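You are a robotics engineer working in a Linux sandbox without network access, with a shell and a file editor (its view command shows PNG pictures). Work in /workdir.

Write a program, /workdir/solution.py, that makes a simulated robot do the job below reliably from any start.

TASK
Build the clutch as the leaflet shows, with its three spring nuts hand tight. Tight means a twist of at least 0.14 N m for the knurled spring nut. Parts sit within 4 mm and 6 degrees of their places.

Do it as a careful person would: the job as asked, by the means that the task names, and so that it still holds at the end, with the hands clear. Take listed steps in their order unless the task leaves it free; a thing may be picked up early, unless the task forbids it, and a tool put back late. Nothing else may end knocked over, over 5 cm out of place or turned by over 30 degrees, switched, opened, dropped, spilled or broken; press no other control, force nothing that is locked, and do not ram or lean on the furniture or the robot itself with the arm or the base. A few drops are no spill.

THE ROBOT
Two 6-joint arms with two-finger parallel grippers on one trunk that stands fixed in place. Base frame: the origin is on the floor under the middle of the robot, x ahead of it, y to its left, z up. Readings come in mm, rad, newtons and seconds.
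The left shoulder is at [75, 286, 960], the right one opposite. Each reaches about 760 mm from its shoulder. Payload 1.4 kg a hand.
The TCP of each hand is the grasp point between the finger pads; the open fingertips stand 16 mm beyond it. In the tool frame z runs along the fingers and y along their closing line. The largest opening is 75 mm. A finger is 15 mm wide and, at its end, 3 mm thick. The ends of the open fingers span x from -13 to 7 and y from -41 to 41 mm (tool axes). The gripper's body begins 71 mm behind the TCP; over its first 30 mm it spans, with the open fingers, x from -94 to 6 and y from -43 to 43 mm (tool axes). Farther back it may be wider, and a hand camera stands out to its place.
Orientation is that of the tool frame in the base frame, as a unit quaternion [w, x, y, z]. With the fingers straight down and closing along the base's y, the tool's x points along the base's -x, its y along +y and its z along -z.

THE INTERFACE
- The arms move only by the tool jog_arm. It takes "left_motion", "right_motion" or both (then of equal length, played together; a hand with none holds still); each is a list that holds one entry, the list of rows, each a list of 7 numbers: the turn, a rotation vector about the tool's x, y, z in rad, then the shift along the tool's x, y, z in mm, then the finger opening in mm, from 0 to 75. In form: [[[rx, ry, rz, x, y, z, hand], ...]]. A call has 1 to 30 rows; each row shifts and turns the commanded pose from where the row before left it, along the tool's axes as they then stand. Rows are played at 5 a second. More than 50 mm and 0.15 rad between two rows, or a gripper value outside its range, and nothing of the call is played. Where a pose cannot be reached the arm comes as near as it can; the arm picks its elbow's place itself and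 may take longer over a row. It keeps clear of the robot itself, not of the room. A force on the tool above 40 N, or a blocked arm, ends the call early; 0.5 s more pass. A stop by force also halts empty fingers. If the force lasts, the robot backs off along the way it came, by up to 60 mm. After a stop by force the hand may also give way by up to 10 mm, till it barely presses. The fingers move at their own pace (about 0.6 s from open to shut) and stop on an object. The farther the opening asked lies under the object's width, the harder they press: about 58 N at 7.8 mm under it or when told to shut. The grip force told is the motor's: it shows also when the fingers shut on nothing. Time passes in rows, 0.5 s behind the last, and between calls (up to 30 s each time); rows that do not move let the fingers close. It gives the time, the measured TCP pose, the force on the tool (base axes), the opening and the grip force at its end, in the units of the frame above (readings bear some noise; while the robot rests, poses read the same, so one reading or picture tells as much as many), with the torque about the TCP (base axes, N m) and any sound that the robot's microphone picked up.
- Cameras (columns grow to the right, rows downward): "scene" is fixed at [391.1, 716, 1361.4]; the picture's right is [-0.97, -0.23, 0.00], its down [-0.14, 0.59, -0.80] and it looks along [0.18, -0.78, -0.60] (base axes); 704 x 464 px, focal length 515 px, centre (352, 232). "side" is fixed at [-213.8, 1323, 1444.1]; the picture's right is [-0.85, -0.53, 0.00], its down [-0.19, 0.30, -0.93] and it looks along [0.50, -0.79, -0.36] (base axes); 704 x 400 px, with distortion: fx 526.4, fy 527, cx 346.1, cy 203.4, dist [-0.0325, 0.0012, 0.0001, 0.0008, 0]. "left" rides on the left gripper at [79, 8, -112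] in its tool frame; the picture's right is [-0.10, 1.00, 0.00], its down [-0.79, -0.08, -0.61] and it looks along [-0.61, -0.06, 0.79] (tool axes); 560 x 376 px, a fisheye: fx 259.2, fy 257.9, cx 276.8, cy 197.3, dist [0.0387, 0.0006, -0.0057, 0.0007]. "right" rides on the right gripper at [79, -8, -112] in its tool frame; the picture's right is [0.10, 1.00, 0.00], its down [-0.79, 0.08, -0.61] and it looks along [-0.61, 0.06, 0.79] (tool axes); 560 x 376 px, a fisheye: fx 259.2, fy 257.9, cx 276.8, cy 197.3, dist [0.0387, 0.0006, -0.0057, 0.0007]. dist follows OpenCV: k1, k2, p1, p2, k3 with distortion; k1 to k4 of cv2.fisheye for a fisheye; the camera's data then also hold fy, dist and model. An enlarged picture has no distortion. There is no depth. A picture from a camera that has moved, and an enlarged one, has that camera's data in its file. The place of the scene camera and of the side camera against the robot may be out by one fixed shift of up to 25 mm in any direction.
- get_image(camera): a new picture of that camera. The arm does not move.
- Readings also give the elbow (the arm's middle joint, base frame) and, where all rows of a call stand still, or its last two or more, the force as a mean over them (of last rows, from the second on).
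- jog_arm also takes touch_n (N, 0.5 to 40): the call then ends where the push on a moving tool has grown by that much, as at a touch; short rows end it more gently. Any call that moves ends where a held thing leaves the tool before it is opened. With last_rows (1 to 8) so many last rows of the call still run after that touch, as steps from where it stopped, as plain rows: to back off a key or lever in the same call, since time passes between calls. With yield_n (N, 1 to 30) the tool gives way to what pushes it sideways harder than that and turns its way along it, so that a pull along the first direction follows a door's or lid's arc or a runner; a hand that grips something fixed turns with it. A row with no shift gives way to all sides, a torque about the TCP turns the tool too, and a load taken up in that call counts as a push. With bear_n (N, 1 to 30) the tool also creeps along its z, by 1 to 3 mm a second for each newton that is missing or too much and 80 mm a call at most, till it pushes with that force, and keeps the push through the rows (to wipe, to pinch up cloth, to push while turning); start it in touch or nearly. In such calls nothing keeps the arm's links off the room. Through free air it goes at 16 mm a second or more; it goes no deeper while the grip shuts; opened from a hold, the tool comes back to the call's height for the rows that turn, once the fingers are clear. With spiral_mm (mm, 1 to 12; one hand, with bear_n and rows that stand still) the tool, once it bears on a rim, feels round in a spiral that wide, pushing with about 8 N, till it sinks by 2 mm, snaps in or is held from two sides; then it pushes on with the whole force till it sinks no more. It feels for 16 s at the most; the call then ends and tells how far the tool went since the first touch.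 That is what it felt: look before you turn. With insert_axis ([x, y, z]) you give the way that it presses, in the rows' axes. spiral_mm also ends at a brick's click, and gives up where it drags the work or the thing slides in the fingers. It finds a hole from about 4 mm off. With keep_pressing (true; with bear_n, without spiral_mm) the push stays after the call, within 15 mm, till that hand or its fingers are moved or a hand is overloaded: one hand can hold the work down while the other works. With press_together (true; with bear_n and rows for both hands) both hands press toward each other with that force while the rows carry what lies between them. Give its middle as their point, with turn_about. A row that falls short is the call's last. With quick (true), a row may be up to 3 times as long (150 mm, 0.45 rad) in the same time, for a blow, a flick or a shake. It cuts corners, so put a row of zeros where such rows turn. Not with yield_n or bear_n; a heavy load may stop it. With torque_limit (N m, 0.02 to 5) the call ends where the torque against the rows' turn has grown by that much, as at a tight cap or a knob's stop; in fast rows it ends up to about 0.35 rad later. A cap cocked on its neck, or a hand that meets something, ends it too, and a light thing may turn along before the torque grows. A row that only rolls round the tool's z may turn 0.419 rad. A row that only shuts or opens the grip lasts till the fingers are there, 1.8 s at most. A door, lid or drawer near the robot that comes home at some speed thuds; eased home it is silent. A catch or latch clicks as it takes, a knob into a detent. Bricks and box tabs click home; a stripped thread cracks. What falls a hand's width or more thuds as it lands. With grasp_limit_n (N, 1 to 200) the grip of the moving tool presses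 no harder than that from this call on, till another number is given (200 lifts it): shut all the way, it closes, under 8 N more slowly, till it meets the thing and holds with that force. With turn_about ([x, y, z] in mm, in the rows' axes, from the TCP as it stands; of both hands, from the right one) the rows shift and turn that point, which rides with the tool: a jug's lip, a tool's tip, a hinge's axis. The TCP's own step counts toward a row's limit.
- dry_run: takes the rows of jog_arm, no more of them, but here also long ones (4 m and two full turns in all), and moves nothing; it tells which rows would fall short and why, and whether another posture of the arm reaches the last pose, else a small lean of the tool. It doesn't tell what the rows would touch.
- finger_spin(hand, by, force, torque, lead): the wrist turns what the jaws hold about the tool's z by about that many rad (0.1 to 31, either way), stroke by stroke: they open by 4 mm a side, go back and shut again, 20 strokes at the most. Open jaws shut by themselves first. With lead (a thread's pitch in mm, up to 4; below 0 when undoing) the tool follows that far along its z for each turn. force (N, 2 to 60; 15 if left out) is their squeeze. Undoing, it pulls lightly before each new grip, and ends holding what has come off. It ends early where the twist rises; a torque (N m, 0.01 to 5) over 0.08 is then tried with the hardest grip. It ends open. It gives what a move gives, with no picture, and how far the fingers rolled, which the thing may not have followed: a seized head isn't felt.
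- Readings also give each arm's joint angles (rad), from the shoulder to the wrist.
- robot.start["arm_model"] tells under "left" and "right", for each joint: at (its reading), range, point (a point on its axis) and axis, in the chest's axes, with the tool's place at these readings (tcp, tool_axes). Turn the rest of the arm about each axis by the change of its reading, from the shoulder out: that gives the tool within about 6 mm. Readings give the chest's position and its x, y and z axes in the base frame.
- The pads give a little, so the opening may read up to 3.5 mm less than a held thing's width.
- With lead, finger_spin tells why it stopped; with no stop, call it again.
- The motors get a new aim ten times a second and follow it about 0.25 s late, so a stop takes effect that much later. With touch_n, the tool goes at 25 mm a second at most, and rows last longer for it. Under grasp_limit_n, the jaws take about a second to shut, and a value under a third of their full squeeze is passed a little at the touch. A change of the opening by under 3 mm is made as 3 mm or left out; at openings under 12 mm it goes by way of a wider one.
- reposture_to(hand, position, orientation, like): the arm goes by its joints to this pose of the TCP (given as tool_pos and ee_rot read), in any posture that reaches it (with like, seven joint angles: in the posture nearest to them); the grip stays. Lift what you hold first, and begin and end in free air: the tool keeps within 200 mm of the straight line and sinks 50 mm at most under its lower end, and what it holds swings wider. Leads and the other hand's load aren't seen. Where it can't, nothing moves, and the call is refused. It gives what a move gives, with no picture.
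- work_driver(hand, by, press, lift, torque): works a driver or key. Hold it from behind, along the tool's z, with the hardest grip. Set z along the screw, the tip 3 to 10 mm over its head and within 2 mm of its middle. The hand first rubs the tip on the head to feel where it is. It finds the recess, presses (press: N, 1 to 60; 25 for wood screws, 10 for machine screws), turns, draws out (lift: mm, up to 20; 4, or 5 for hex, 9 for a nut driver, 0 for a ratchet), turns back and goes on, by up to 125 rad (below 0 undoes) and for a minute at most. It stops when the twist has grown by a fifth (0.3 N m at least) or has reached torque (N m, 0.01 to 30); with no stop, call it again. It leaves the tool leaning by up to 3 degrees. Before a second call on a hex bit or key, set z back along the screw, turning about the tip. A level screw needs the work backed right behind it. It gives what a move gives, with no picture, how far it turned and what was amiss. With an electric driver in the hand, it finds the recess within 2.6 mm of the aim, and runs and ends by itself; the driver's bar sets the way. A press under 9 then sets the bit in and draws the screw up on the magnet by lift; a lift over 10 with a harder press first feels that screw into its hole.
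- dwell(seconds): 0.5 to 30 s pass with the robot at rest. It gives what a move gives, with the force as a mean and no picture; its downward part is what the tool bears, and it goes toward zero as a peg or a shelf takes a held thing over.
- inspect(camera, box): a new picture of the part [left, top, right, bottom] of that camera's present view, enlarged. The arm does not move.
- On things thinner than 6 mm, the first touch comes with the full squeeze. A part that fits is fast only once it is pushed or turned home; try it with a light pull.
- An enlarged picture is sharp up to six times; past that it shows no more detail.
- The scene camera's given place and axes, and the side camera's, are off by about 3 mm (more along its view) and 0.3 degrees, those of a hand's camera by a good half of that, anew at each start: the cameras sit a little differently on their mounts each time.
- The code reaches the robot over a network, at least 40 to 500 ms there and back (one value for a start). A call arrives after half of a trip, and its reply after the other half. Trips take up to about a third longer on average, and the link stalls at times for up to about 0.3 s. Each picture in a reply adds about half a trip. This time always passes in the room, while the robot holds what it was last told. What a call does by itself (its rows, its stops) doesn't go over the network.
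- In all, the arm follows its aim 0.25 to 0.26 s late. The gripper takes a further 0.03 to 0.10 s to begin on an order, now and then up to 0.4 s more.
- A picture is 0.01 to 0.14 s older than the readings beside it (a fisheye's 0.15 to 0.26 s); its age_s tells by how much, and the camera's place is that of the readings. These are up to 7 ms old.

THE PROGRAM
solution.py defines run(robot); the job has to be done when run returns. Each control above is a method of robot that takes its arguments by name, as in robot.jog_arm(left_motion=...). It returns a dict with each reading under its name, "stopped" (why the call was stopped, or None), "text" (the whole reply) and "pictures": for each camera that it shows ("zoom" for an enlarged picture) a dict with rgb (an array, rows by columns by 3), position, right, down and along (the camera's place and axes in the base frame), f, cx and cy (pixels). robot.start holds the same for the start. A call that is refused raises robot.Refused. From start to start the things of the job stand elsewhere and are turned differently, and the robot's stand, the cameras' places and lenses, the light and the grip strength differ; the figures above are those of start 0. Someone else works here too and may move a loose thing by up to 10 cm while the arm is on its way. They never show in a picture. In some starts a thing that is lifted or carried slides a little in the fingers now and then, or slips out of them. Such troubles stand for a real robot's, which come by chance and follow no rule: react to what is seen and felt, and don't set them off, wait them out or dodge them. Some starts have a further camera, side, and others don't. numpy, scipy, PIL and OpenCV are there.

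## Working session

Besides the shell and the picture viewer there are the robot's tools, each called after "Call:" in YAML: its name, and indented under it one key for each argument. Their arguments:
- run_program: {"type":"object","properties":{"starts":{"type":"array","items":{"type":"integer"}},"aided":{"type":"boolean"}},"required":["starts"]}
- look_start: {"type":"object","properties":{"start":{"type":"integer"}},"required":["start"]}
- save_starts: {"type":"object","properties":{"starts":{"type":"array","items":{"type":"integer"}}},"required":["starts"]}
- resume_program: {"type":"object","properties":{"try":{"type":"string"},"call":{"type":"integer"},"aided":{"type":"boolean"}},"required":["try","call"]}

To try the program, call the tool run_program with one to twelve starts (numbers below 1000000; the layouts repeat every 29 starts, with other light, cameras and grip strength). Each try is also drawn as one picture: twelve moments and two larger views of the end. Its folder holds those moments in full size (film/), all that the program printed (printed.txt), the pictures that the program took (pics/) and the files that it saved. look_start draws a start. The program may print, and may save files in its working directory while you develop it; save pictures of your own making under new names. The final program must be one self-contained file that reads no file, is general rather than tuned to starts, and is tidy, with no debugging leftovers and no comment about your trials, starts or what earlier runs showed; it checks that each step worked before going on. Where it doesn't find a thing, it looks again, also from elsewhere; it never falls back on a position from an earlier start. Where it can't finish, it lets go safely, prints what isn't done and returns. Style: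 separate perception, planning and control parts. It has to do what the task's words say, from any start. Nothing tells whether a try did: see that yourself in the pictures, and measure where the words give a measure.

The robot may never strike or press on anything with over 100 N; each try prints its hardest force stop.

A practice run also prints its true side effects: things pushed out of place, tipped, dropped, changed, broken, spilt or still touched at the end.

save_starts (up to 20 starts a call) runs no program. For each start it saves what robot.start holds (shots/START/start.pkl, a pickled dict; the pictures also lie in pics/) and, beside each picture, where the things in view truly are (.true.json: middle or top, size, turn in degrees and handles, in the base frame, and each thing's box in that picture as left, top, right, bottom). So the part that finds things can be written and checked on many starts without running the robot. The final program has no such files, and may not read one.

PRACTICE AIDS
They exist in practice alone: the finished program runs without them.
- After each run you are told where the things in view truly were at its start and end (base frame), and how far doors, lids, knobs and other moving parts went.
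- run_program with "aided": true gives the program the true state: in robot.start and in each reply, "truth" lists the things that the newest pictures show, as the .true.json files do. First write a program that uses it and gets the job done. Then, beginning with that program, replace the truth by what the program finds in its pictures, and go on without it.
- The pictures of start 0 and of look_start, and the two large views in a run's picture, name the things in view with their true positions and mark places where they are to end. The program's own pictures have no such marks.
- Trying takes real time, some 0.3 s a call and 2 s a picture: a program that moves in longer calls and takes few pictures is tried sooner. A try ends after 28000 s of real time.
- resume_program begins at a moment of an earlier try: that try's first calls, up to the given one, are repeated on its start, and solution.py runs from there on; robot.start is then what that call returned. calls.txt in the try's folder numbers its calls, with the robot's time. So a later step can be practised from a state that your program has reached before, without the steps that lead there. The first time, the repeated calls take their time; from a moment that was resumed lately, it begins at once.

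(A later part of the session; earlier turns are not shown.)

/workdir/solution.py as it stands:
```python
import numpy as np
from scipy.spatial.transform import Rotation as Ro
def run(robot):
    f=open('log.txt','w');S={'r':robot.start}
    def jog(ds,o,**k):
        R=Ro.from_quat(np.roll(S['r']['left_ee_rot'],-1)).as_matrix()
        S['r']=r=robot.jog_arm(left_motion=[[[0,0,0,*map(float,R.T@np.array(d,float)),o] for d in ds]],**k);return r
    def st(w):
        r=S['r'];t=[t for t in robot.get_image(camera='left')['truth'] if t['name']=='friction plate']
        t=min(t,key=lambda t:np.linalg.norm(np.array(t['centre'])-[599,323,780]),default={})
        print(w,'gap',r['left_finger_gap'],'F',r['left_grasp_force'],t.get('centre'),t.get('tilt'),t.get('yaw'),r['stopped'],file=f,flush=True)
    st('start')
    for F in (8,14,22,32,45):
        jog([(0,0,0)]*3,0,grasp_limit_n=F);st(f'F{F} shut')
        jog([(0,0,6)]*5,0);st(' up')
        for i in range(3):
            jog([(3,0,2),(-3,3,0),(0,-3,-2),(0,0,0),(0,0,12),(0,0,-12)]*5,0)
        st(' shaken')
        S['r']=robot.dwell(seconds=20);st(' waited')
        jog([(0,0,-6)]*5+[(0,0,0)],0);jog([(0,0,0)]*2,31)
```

View /workdir/tmp/m.png

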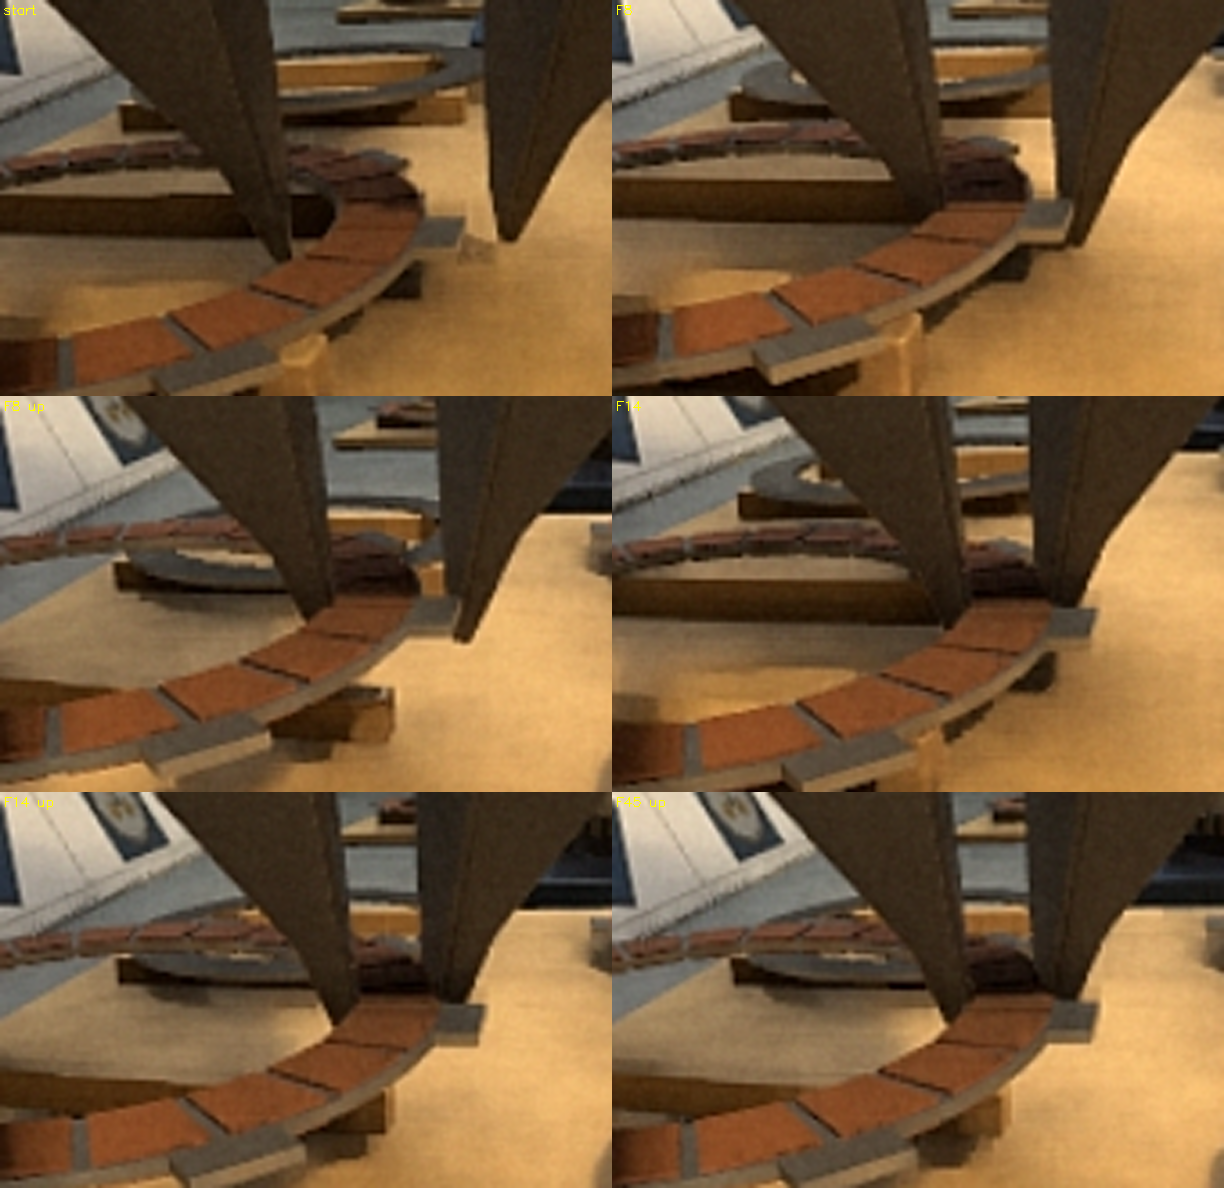

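```bash
cd /workdir && cp tmp/main_solution.py solution.py && wc -l src/*.py && cat solution.py
```

```text
   106 src/a_geom.py
   476 src/b_shapes.py
   272 src/c_vision.py
   247 src/d_arm.py
   298 src/e_world.py
   323 src/f_plan.py
   284 src/g_control.py
   205 src/h_look.py
   199 src/i_work.py
    99 src/j_job.py
  2509 total
import sys; sys.path.insert(0,'/workdir'); sys.path.insert(0,'/workdir/src')
import j_job,dev,time,traceback
def run(robot):
    dev.ROBOT[0]=robot;dev.TRUTH[0]=robot.start.get('truth')
    try: j_job.run(robot)
    except Exception: dev.log('CRASH',traceback.format_exc())
    dev.log('END cpu',time.process_time())
```

```bash
cd /workdir && cat src/a_geom.py src/b_shapes.py
```

```text
import collections
import functools
import itertools

import cv2
import numpy as np
from scipy.spatial import cKDTree
from scipy.spatial.transform import Rotation

# ======================================================================================
# GEOMETRY: poses are 4 x 4 matrices, lengths are mm, angles are rad unless named deg
# ======================================================================================
UP = np.array([0.0, 0.0, 1.0])
rad, deg = np.radians, np.degrees


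def unit(v):
    v = np.asarray(v, float)
    return v / np.maximum(np.linalg.norm(v, axis=-1, keepdims=True), 1e-12)


def norm(v):
    return float(np.linalg.norm(v))


def rot(vector):
    return cv2.Rodrigues(np.asarray(vector, float).reshape(3, 1).copy())[0]


def rotvec(R):
    return Rotation.from_matrix(R).as_rotvec()


def rot_z(angle):
    return rot([0.0, 0.0, angle])


def frame(p=(0.0, 0.0, 0.0), R=None):
    T = np.eye(4)
    T[:3, 3] = p
    if R is not None:
        T[:3, :3] = R
    return T


def inv(T):
    return frame(-T[:3, :3].T @ T[:3, 3], T[:3, :3].T)


def apply(T, points):
    return np.asarray(points, float) @ T[:3, :3].T + T[:3, 3]


def shifted(T, d):
    return frame(T[:3, 3] + d, T[:3, :3])


def turned(T, vector, pivot=None):
    """T turned by a rotation vector of the parent frame about a point (its origin by default)."""
    pivot = T[:3, 3] if pivot is None else np.asarray(pivot, float)
    R = rot(vector)
    return frame(pivot + R @ (T[:3, 3] - pivot), R @ T[:3, :3])


def nudged(T, step):
    """T shifted by step[:3] and turned by step[3:] about its origin, along the parent's axes."""
    return frame(T[:3, 3] + step[:3], rot(step[3:]) @ T[:3, :3])


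def offset(A, B):
    """The step that nudges B into A."""
    return np.r_[A[:3, 3] - B[:3, 3], rotvec(A[:3, :3] @ B[:3, :3].T)]


def small_offset(A, B):
    R = A[:3, :3] @ B[:3, :3].T
    return np.r_[A[:3, 3] - B[:3, 3], (R[2, 1] - R[1, 2]) / 2, (R[0, 2] - R[2, 0]) / 2, (R[1, 0] - R[0, 1]) / 2]


def wrap(angle, period=2 * np.pi):
    return (angle + period / 2) % period - period / 2


def yaw_of(T):
    return float(np.arctan2(T[1, 0] - T[0, 1], T[0, 0] + T[1, 1]))


def angle_between(a, b):
    return float(np.arctan2(norm(np.cross(a, b)), np.dot(a, b)))


def tilt_of(T):
    return angle_between(T[:3, 2], UP)


def swing(a, b):
    """The shortest rotation vector that takes direction a to direction b."""
    return unit(np.cross(a, b)) * angle_between(a, b)


def heading(angle):
    return np.array([np.cos(angle), np.sin(angle), 0.0])


def skew(v):
    return np.array([[0, -v[2], v[1]], [v[2], 0, -v[0]], [-v[1], v[0], 0.0]])
from a_geom import *


# ======================================================================================
# PART MODELS: edges to look for and solids that hide them; z is up from the underside
# ======================================================================================
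TABLE_Z = 740.0
TRAY_Z = TABLE_Z + 9.0
FLOOR, HUB_TOP, WALL_TOP, BOSS_TOP, STUD_TOP = 42.0, 63.7, 65.7, 55.2, 91.5
CUP_SEAT, NUT_START, NUT_SEAT = 48.5, 88.2, 82.0
STUD_CIRCLE = 24.0
STUD_ANGLES = rad(np.array([90.0, 210.0, 330.0]))


def polar(r, a, z=0.0):
    return np.array([r * np.cos(a), r * np.sin(a), z])


STUDS = np.array([polar(STUD_CIRCLE, a) for a in STUD_ANGLES])


class Shape:
    """Crease edges (point, tangent, two face normals), upright cylinders, and solid tubes and boxes.

    It looks the same after a turn by its period about z; a round shape has the period 0."""

    def __init__(self, name, height, radius, period=0.0):
        self.name, self.height, self.radius, self.period = name, height, radius, period
        self.creases = np.zeros((0, 4, 3))
        self.coarse = np.zeros(0, bool)
        self.cylinders, self.solids, self.boxes = [], [], []

    def crease(self, points, tangent, first, second, coarse=True):
        rows = np.stack([np.broadcast_to(v, points.shape) for v in (points, tangent, first, second)], 1)
        self.creases = np.vstack([self.creases, rows])
        self.coarse = np.r_[self.coarse, np.full(len(rows), coarse)]

    def line(self, a, b, first, second, n, coarse=True):
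        a, b = np.asarray(a, float), np.asarray(b, float)
        self.crease(a + (b - a) * ((np.arange(n) + 0.5) / n)[:, None], unit(b - a), first, second, coarse)

    def arc(self, r, z, outward, upward, n, span=(0.0, 2 * np.pi), centre=(0.0, 0.0, 0.0)):
        a = span[0] + (span[1] - span[0]) * (np.arange(n) + 0.5) / n
        radial = np.c_[np.cos(a), np.sin(a), 0 * a]
        self.crease(radial * r + z * UP + centre, np.cross(UP, radial), radial * outward, UP * upward)

    def teeth(self, count, radii, widths, phase, z, outward):
        pitch = 2 * np.pi / count
        outline = [(radii[0], -widths[0] / 2), (radii[1], -widths[1] / 2), (radii[1], widths[1] / 2),
                   (radii[0], widths[0] / 2), (radii[0], 1 - widths[0] / 2)]
        for i in range(count):
            corners = [polar(r, phase + (i + part) * pitch, z) for r, part in outline]
            for a, b in zip(corners, corners[1:]):
                self.line(a, b, outward * np.cross(unit(b - a), UP), UP, 1, coarse=False)

    def cylinder(self, r, z0, z1, n, centre=(0.0, 0.0, 0.0)):
        self.cylinders.append((np.asarray(centre), r, z0 + (z1 - z0) * (np.arange(n) + 0.5) / n))

    def solid(self, r0, r1, z0, z1, centre=(0.0, 0.0, 0.0), keep=None):
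        self.solids.append((np.asarray(centre), r0, r1, z0, z1, keep))

    def box(self, centre, half_x, half_y, z0, z1, spacing):
        middle, half = np.array([*centre, (z0 + z1) / 2]), np.array([half_x, half_y, (z1 - z0) / 2])
        self.boxes.append((middle, half))
        corners = middle + half * [(1, -1, 1), (1, 1, 1), (-1, 1, 1), (-1, -1, 1)]
        for a, b in zip(corners, np.roll(corners, -1, 0)):
            self.line(a, b, np.cross(unit(b - a), UP), UP, int(np.ceil(norm(b - a) / spacing)))

    def edges(self, eye):
        """Points, tangents and the coarse flag of the edges that face an eye in the shape's frame."""
        toward = unit(eye - self.creases[:, 0])
        facing = np.einsum("nk,nfk->nf", toward, self.creases[:, 2:]).max(1) > 0.08
        points, tangents, coarse = [self.creases[facing, 0]], [self.creases[facing, 1]], [self.coarse[facing]]
        for centre, r, heights in self.cylinders:
            away = (eye - centre)[:2]
            if norm(away) > 1.5 * r:
                for side in (-1, 1):
                    a = np.arctan2(away[1], away[0]) + side * np.arccos(r / norm(away))
                    points.append(centre + polar(r, a) + heights[:, None] * UP)
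                    tangents.append(np.tile(UP, (len(heights), 1)))
                    coarse.append(np.ones(len(heights), bool))
        return np.vstack(points), np.vstack(tangents), np.concatenate(coarse)

    def contains(self, points, margin=0.0):
        """Which points lie in the solids, grown by a margin."""
        inside = np.zeros(points.shape[:-1], bool)
        near = (points[..., 2] > -margin) & (points[..., 2] < self.height + margin)
        near &= np.hypot(points[..., 0], points[..., 1]) < self.radius + margin
        points = points[near]
        hit = np.zeros(len(points), bool)
        for centre, r0, r1, z0, z1, keep in self.solids:
            r = np.hypot(points[:, 0] - centre[0], points[:, 1] - centre[1])
            k = (points[:, 2] > z0 - margin) & (points[:, 2] < z1 + margin) & (r < r1 + margin)
            if r0:
                k &= r > r0 - margin
            if keep:
                k[k] = keep(points[k], margin)
            hit |= k
        for middle, half in self.boxes:
            hit |= (np.abs(points - middle) < half + margin).all(1)
        inside[near] = hit
        return inside

    def distance(self, points):
        """How far points lie outside the solids; slots, small holes and the room under a plate count as filled."""
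        out = np.full(len(points), np.inf)
        for centre, r0, r1, z0, z1, _ in self.solids:
            r = np.hypot(points[:, 0] - centre[0], points[:, 1] - centre[1])
            aside = np.maximum(r - r1, r0 - r) if r0 > 20 else r - r1
            below = z0 - points[:, 2] if r1 < 20 else -np.inf
            out = np.minimum(out, np.maximum(aside, np.maximum(points[:, 2] - z1, below)))
        for middle, half in self.boxes:
            out = np.minimum(out, (np.abs(points - middle) - half).max(1))
        return out

    def cloud(self):
        """Points on the rims and sides of the solids."""
        points = []
        for centre, r0, r1, z0, z1, _ in self.solids:
            levels = np.linspace(z1, z0, 2 + int((z1 - z0) / 4)) if r1 < 20 else [z1] if z0 else [z1, z0]
            for r, z in itertools.product([r0, r1] if r0 > 20 else [r1], levels):
                a = np.linspace(0, 2 * np.pi, 5 + int(1.6 * r), endpoint=False)
                points.append(centre + np.c_[r * np.cos(a), r * np.sin(a), z + 0 * a])
        for middle, half in self.boxes:
            corners = middle + half * [(1, -1, 1), (1, 1, 1), (-1, 1, 1), (-1, -1, 1)]
            for a, b in zip(corners, np.roll(corners, -1, 0)):
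                points.append(np.linspace(a, b, int(norm(b - a) / 4) + 1, endpoint=False))
        return np.vstack(points)

    def pieces(self):
        """Sets of points whose convex hulls make up the boxes and solids."""
        pieces = [middle + half * list(itertools.product((-1, 1), repeat=3)) for middle, half in self.boxes]
        angles = np.arange(25) * np.pi / 12
        for centre, r0, r1, z0, z1, _ in self.solids:
            hollow = r0 > 20
            for span in zip(angles, angles[1:]) if hollow else [angles]:
                pieces.append(centre + [polar(r, a, z) for r in (r0 * hollow, r1) for a in span for z in (z0, z1)])
        return pieces

    def turns(self):
        """The turns about z that leave the shape as it is, in steps of 10 degrees for a round one."""
        return np.array([frame(R=rot_z(a)) for a in np.arange(0, 2 * np.pi - 1e-6, self.period or rad(10))])

    def ways_up(self, pose):
        """The poses, either end up, that are the same as this one."""
        return [pose]

    def lookalikes(self, pose):
        """Nearby poses that a fit could mistake for this one."""
        return []

    def untwisted(self, pose, like):
        """A pose of a round shape, with the spin about its axis taken from another pose."""
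        return pose if self.period else frame(pose[:3, 3], rot(swing(like[:3, 2], pose[:3, 2])) @ like[:3, :3])

    def middle(self, pose):
        return apply(pose, [0.0, 0.0, self.height / 2])

    def bounds(self, pose):
        """Points on the two end rims of the cylinder that holds the shape."""
        return apply(pose, [polar(self.radius, a, z) for a in np.arange(16) * np.pi / 8 for z in (0.0, self.height)])

    def hides(self, points, eye):
        """Which points (in the shape's frame) it hides from an eye."""
        rays = unit(eye - points)
        middle = np.array([0.0, 0.0, self.height / 2]) - points
        along = (middle * rays).sum(1)
        half = self.radius ** 2 + self.height ** 2 / 4 - (middle * middle).sum(1) + along ** 2
        crossing = np.flatnonzero((half > 0) & (along + np.sqrt(np.abs(half)) > 1))
        hidden = np.zeros(len(points), bool)
        if len(crossing):
            half, along = np.sqrt(half[crossing]), along[crossing]
            first, last = np.maximum(along - half, 0.7), along + half
            steps = np.linspace(0, 1, 70 if self.radius > 30 else 30) ** 1.4
            t = first[:, None] + (last - first)[:, None] * steps
            hidden[crossing] = self.contains(points[crossing, None] + rays[crossing, None] * t[..., None], -0.25).any(1)
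        return hidden


def on_sector(count, half_width, wanted):
    """A test for points within (or outside) evenly spaced radial strips."""
    def keep(points, margin):
        aside = np.abs(wrap(np.arctan2(points[:, 1], points[:, 0]), 2 * np.pi / count)) * 60.0
        return aside < half_width + margin if wanted else aside > half_width - margin
    return keep


def basket_shape():
    s = Shape("clutch basket", STUD_TOP, 114.0, 2 * np.pi)
    s.box((0, 0), 80, 80, 0, 13, 4.4)
    s.teeth(54, (67.17, 71.8), (0.6, 0.4), rad(1.667), 35.8, 1)
    slot = 7.755 / 60
    for i in range(8):
        span = (i * np.pi / 4 + slot, (i + 1) * np.pi / 4 - slot)
        s.arc(62.35, WALL_TOP, 1, 1, 12, span)
        s.arc(58.58, WALL_TOP, -1, 1, 12, span)
        for a, side in zip(span, (-1, 1)):
            face = side * np.cross(UP, heading(a))
            s.line(polar(62.35, a, FLOOR), polar(62.35, a, WALL_TOP), heading(a), face, 8)
            s.line(polar(58.58, a, FLOOR), polar(58.58, a, WALL_TOP), -heading(a), face, 8)
            s.line(polar(58.58, a, WALL_TOP), polar(62.35, a, WALL_TOP), face, UP, 2)
    s.teeth(30, (39.86, 41.25), (0.7, 0.29), 0.0, HUB_TOP, 1)
    s.arc(36.5, HUB_TOP, -1, 1, 70)
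    s.arc(36.5, FLOOR, -1, 1, 50)
    s.arc(8.95, BOSS_TOP, 1, 1, 24)
    s.arc(4.31, BOSS_TOP, -1, 1, 16)
    s.arc(8.95, FLOOR, 1, 1, 24)
    s.cylinder(8.95, FLOOR, BOSS_TOP, 5)
    for stud in STUDS * 1.004:
        s.cylinder(2.7, FLOOR, 79.0, 12, stud)
        s.cylinder(3.0, 79.0, STUD_TOP - 1, 8, stud)
        s.arc(2.1, STUD_TOP, 1, 1, 8, centre=stud)
        s.solid(0, 2.9, FLOOR, STUD_TOP - 0.3, stud)
    s.solid(0, 69.5, 27, 35.8)
    s.solid(0, 62.35, 13, FLOOR)
    s.solid(58.58, 62.35, FLOOR, WALL_TOP, keep=on_sector(8, 7.755, False))
    s.solid(36.5, 40.2, FLOOR, HUB_TOP)
    s.solid(4.31, 8.95, FLOOR, BOSS_TOP)
    return s


def friction_shape():
    inner, outer, tip, half = 43.1, 56.95, 62.5, 6.34
    s = Shape("friction plate", 3.0, 63.0, rad(45))
    s.arc(inner, 2.5, -1, 1, 60)
    tab = np.arcsin(half / outer)
    for i in range(8):
        R = rot_z(i * np.pi / 4)
        s.arc(outer, 2.5, 1, 1, 8, (i * np.pi / 4 + tab, (i + 1) * np.pi / 4 - tab))
        s.line(R @ [tip, -half, 2.5], R @ [tip, half, 2.5], R[:, 0], UP, 4)
        for side in (-1, 1):
            s.line(R @ [outer, side * half, 2.5], R @ [tip, side * half, 2.5], side * R[:, 1], UP, 3)
    for i in range(24):
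        a = (i + 0.5) * np.pi / 12
        s.arc(55.9, 3.0, 0, 1, 2, (a - 0.111, a + 0.111))
        for side in (-1, 1):
            s.line(polar(44.2, a + side * 0.111, 3), polar(55.9, a + side * 0.111, 3), UP, UP, 3)
    s.solid(inner, outer, 0, 2.7)
    s.solid(outer - 1, tip, 0, 2.7, keep=on_sector(8, half, True))
    return s


def steel_shape():
    s = Shape("steel plate", 2.0, 56.0, rad(12))
    s.arc(56.0, 2.0, 1, 1, 120)
    s.teeth(30, (42.78, 41.2), (0.71, 0.37), rad(6.0), 2.0, -1)
    s.coarse |= np.abs((s.creases[:, 1] * unit(s.creases[:, 0])).sum(1)) < 0.3
    s.solid(42.8, 56, 0, 2)
    return s


PLATE_TOP, KNOB_TOP, KNOB_RADIUS = 13.85, 24.8, 7.62


def pressure_shape():
    s = Shape("pressure plate", KNOB_TOP, 56.0, rad(120))
    s.arc(56.1, PLATE_TOP, 1, 1, 100)
    s.arc(56.1, 0.0, 1, -1, 70)
    s.cylinder(56.1, 0.0, PLATE_TOP, 4)
    for hole in STUDS:
        s.arc(11.33, PLATE_TOP, -1, 1, 30, centre=hole)
        s.arc(11.33, PLATE_TOP - 3, -1, -1, 20, centre=hole)
    for i in range(6):
        a, b = rad(30 + 60 * i), rad(90 + 60 * i)
        face = heading((a + b) / 2)
        s.line(polar(KNOB_RADIUS, a, KNOB_TOP), polar(KNOB_RADIUS, b, KNOB_TOP), face, UP, 3)
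        s.line(polar(KNOB_RADIUS, a, PLATE_TOP), polar(KNOB_RADIUS, b, PLATE_TOP), face, face, 3)
        s.line(polar(KNOB_RADIUS, a, PLATE_TOP), polar(KNOB_RADIUS, a, KNOB_TOP), face, heading(a - np.pi / 6), 3)
    s.solid(0, 56, PLATE_TOP - 3, PLATE_TOP,
            keep=lambda p, margin: np.linalg.norm(p[:, None, :2] - STUDS[:, :2], axis=2).min(1) > 11.13 - margin)
    s.solid(43, 55.9, 0, PLATE_TOP - 3)
    s.solid(0, 6.5, PLATE_TOP, KNOB_TOP)
    return s


def turned_shape(name, profile, solids):
    """A round part from its outline (r, z), which runs from the underside outward, up and inward again."""
    profile = np.array(profile, float)
    s = Shape(name, profile[:, 1].max(), profile[:, 0].max())
    for before, (r, z), after in zip(np.roll(profile, 1, 0), profile, np.roll(profile, -1, 0)):
        if r > 0:
            a = np.linspace(0, 2 * np.pi, 36 if r > 6 else 18, endpoint=False)
            radial = np.c_[np.cos(a), np.sin(a), 0 * a]
            faces = [radial * dz - UP * dr for dr, dz in unit([(r, z) - before, after - (r, z)])]
            s.crease(radial * r + z * UP, np.cross(UP, radial), *faces)
            if after[0] == r and after[1] > z:
                s.cylinder(r, z, after[1], 10 if after[1] > z + 3 else 2)
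    for solid in solids:
        s.solid(*solid)
    return s


def lifter_shape():
    stem, head, neck, top, tip, bevel = 3.8, 8.0, 13.3, 20.6, 1.0, 0.8
    return turned_shape("clutch lifter", [(0, 0), (stem - tip, 0), (stem, tip), (stem, neck), (head, neck),
                                          (head, top - bevel), (head - bevel, top), (0, top)],
                        [(0, stem, 0.6, neck), (0, head, neck, top - 0.6)])


def cup_shape():
    body, flange, neck, top, bore, hole, bevel = 10.52, 12.5, 20.5, 22.05, 9.37, 4.17, 0.45
    return turned_shape("spring cup", [(hole, 0), (body - bevel, 0), (body, bevel), (body, neck), (flange, neck),
                                       (flange, top), (bore, top), (bore - 0.5, 1.5), (hole, 1.5)],
                        [(bore, body, 0.3, top), (bore, flange, neck, top), (hole, body, 0.3, 1.5)])


def nut_shape():
    rim, collar, neck, top, hole, sink, bevel, ribs = 9.4, 9.05, 1.53, 13.1, 3.28, 3.77, 0.49, 9.45
    s = turned_shape("knurled spring nut", [(sink, 0), (collar - bevel, 0), (collar, bevel), (collar, neck),
                                            (rim, neck), (rim, top), (hole, top), (hole, 0.4)],
                     [(hole, collar, 0.3, top), (hole, rim, neck, top)])
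    s.cylinders = []
    s.cylinder(ribs, neck, top, 10)
    return s


class Spring(Shape):
    """A right-handed coil whose end turns lie flatter; seen from near its axis it looks like a tube."""

    PITCH = 4.44

    def __init__(self):
        super().__init__("clutch spring", 32.0, 8.0)
        coil, wire, turns, end, rise, low, high = 6.83, 1.13, 7.8, 0.88, 1.32, 1.2, 30.65
        self.coil, self.wire = coil, wire
        self.knots = np.array([0, end, turns - end, turns]), np.array([low, low + rise, high - rise, high])
        t = np.linspace(0.02, turns - 0.02, 150)
        self.core, self.along = self.point(t), unit(self.point(t + 0.01) - self.point(t - 0.01))
        self.solid(coil - wire, coil + wire, 1.0, 31.0)
        self.cylinder(coil + wire, 1.0, 31.0, 10)
        for (z, upward), outward in itertools.product(((1.0, -1), (31.0, 1)), (-1, 1)):
            self.arc(coil + outward * wire, z, outward, upward, 36)

    @staticmethod
    def end_on(eye):
        return abs(unit(eye - 16 * UP)[2]) > np.cos(rad(33))

    def ways_up(self, pose):
        middle_turn = self.knots[0][-1] / 2
        return [pose, pose @ turned(np.eye(4), np.pi * heading(2 * np.pi * middle_turn), 15.93 * UP)]

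    def lookalikes(self, pose):
        return [pose @ frame(self.PITCH * (turns + coils) * UP, rot_z(2 * np.pi * turns))
                for turns in (0, -1 / 3, 1 / 3) for coils in (0, -1, 1) if 0 < abs(turns) + abs(coils) and abs(turns + coils) < 1.2]

    def point(self, t):
        return np.c_[self.coil * np.cos(2 * np.pi * t), self.coil * np.sin(2 * np.pi * t), np.interp(t, *self.knots)]

    def edges(self, eye):
        if self.end_on(eye):
            return super().edges(eye)
        side = self.wire * unit(np.cross(self.along, eye - self.core))
        points = np.vstack([self.core + side, self.core - side])
        return points, np.vstack([self.along] * 2), np.ones(len(points), bool)

    def hides(self, points, eye):
        hidden = super().hides(points, eye)
        if self.end_on(eye):
            return hidden
        hidden |= self.contains(points, 1.0)
        rays, middle = unit(eye - points[hidden]), self.point(np.linspace(0, self.knots[0][-1], 320))
        away = middle - points[hidden, None]
        along = np.einsum("nmk,nk->nm", away, rays)
        hidden[hidden] = (((away * away).sum(2) - along ** 2 < (0.97 * self.wire) ** 2) & (along > 1.5)).any(1)
        return hidden


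class Tray(Shape):
    """A square board with a pair of rails at each rest for a plate, and with pegs (x, y, radius, top)."""

    HALF = 145.0

    def __init__(self, name, period, rests, pegs):
        super().__init__(name, 21.0, 206.0, period)
        self.rests = np.array([(x, y, 18.0) for x, y in rests])
        self.box((0, 0), self.HALF, self.HALF, 0, 9, 4.0)
        for (x, y), side in itertools.product(rests, (-31, 31)):
            self.box((x, y + side), 50, 4, 9, 18, 5.0)
        for x, y, r, top in pegs:
            self.arc(r, top, 1, 1, int(3 * r), centre=(x, y, 0))
            self.cylinder(r, 9, top, 3, (x, y, 0))
            self.solid(0, r, 9, top, (x, y, 0))

    def hides(self, points, eye):
        return np.zeros(len(points), bool)


PLATE_TRAY = Tray("plate tray", np.pi, list(itertools.product((-75, 75), (-75, 75))), [])
PARTS_TRAY = Tray("parts tray", 2 * np.pi, [(75, 75), (75, -75)],
                  [(x, y, 2.5, 17) for x in (-115, -75, -35) for y in (100, 40, -20)] + [(-75, -105, 9.5, 20)])
BASKET, FRICTION, STEEL, PRESSURE = basket_shape(), friction_shape(), steel_shape(), pressure_shape()
LIFTER, CUP, SPRING, NUT = lifter_shape(), cup_shape(), Spring(), nut_shape()
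LEAFLET = [FRICTION, STEEL, FRICTION, STEEL, FRICTION, LIFTER, PRESSURE, *[CUP] * 3, *[SPRING] * 3, *[NUT] * 3]
PLATES = (FRICTION, PRESSURE, STEEL)

FINGER_END, FINGER_BACK, FINGER_FRONT = 15.5, 7.3, -3.2


class Hand:
    """The gripper at one opening, in the tool's frame, as convex pieces that each want some berth."""

    # A piece has two cross sections: z, x from and to, y from and to (for a finger: beyond its inner face).
    TIP = ((FINGER_END, FINGER_FRONT, FINGER_BACK, 0.0, 2.9), (-10.8, -26.0, 7.5, 0.0, 7.6))
    ROOT = ((-10.8, -26.0, 7.5, 0.3, 7.6), (-62.0, -85.0, 8.0, 2.5, 28.0))
    BODY = (((-60.0, -99.0, 10.0, -44.0, 44.0), (-95.0, -95.0, 10.0, -44.0, 44.0)),
            ((-95.0, -76.0, -12.0, -32.0, 32.0), (-215.0, -76.0, -12.0, -32.0, 32.0)))
    CAMERA = (((-104.0, 66.0, 89.0, -28.0, 28.0), (-124.0, 66.0, 102.5, -28.0, 28.0)),
              ((-112.0, -12.0, 70.0, -14.0, 14.0), (-130.0, -12.0, 70.0, -14.0, 14.0)))
    BERTHS = np.array([0.0, 0.0, 1.0, 1.0, 4.0, 4.0, 4.0, 4.0])

    def __init__(self, gap):
        self.gap = gap
        pieces = [self.piece(sections, side, gap / 2) for sections in (self.TIP, self.ROOT) for side in (-1, 1)]
        pieces += [self.piece(sections) for sections in self.BODY + self.CAMERA]
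        self.planes = np.array([self.faces(*piece) for piece in pieces])
        self.corners = np.array([[(x, y, z) for z, *sides in piece for x in sides[:2] for y in sides[2:]]
                                 for piece in pieces])

    @staticmethod
    def piece(sections, side=1, aside=0.0):
        return np.array([[z, x0, x1, *sorted(side * (np.array([y0, y1]) + aside))] for z, x0, x1, y0, y1 in sections])

    @staticmethod
    def faces(low, high):
        """The outward normals and offsets of a piece's six faces."""
        slope = (high[1:] - low[1:]) / (high[0] - low[0])
        normals = np.array([[0, 0, 1], [0, 0, -1], [-1, 0, slope[0]], [1, 0, -slope[1]], [0, -1, slope[2]],
                            [0, 1, -slope[3]]])
        limits = np.r_[low[0], -high[0], (low[1:] - slope * low[0]) * [-1, 1, -1, 1]]
        return np.c_[normals, limits] / np.linalg.norm(normals, axis=1)[:, None]

    def hides(self, points, eye):
        hidden = np.zeros(len(points), bool)
        for planes in self.planes[:6]:
            outside, rate = points @ planes[:, :3].T - planes[:, 3] - 1.0, (eye - points) @ planes[:, :3].T
            crossing = -outside / np.where(np.abs(rate) < 1e-9, 1e-9, rate)
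            hidden |= np.where(rate < 0, crossing, 0).max(1) < np.where(rate >= 0, crossing, 1).min(1)
        return hidden

    def clearance(self, points):
        """How far the nearest of some points stays outside the pieces' berths."""
        planes = self.planes.reshape(-1, 4)
        outside = (planes[:, :3] @ points.T - planes[:, 3:]).reshape(len(self.planes), 6, -1).max(1)
        return float((outside - self.BERTHS[:, None]).min(initial=np.inf))


@functools.lru_cache(maxsize=None)
def hand(gap):
    return Hand(gap)


class Fingers(Shape):
    """The edges of the fingers at one opening, as a thing to be fitted."""

    CORNERS = np.array([(6.94, 2.78, 16.51), (7.04, 7.6, -10.79), (7.49, 17.3, -35.0), (7.25, 0.04, 15.15),
                        (-3.18, 0.03, 15.36), (-15.99, -0.05, 0.0), (-34.67, 1.31, -20.0)])
    EDGES = ((0, 1, 14), (1, 2, 20), (3, 0, 3), (3, 4, 6), (4, 5, 10), (5, 6, 12))

    def __init__(self, gap):
        super().__init__("fingers", 0.0, 0.0)
        self.gap = gap

    def edges(self, eye):
        points, tangents = [], []
        for side, (a, b, n) in itertools.product((-1, 1), self.EDGES):
            if b < 4 or self.gap / 2 - side * eye[1] > 10:
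                first, last = (self.CORNERS[[a, b]] + [0, self.gap / 2, 0]) * [1, side, 1]
                points.append(first + (last - first) * np.linspace(0.1, 0.9, n)[:, None])
                tangents.append(np.tile(unit(last - first), (n, 1)))
        return np.vstack(points), np.vstack(tangents), np.ones(sum(map(len, points)), bool)

    def hides(self, points, eye):
        return np.zeros(len(points), bool)
```

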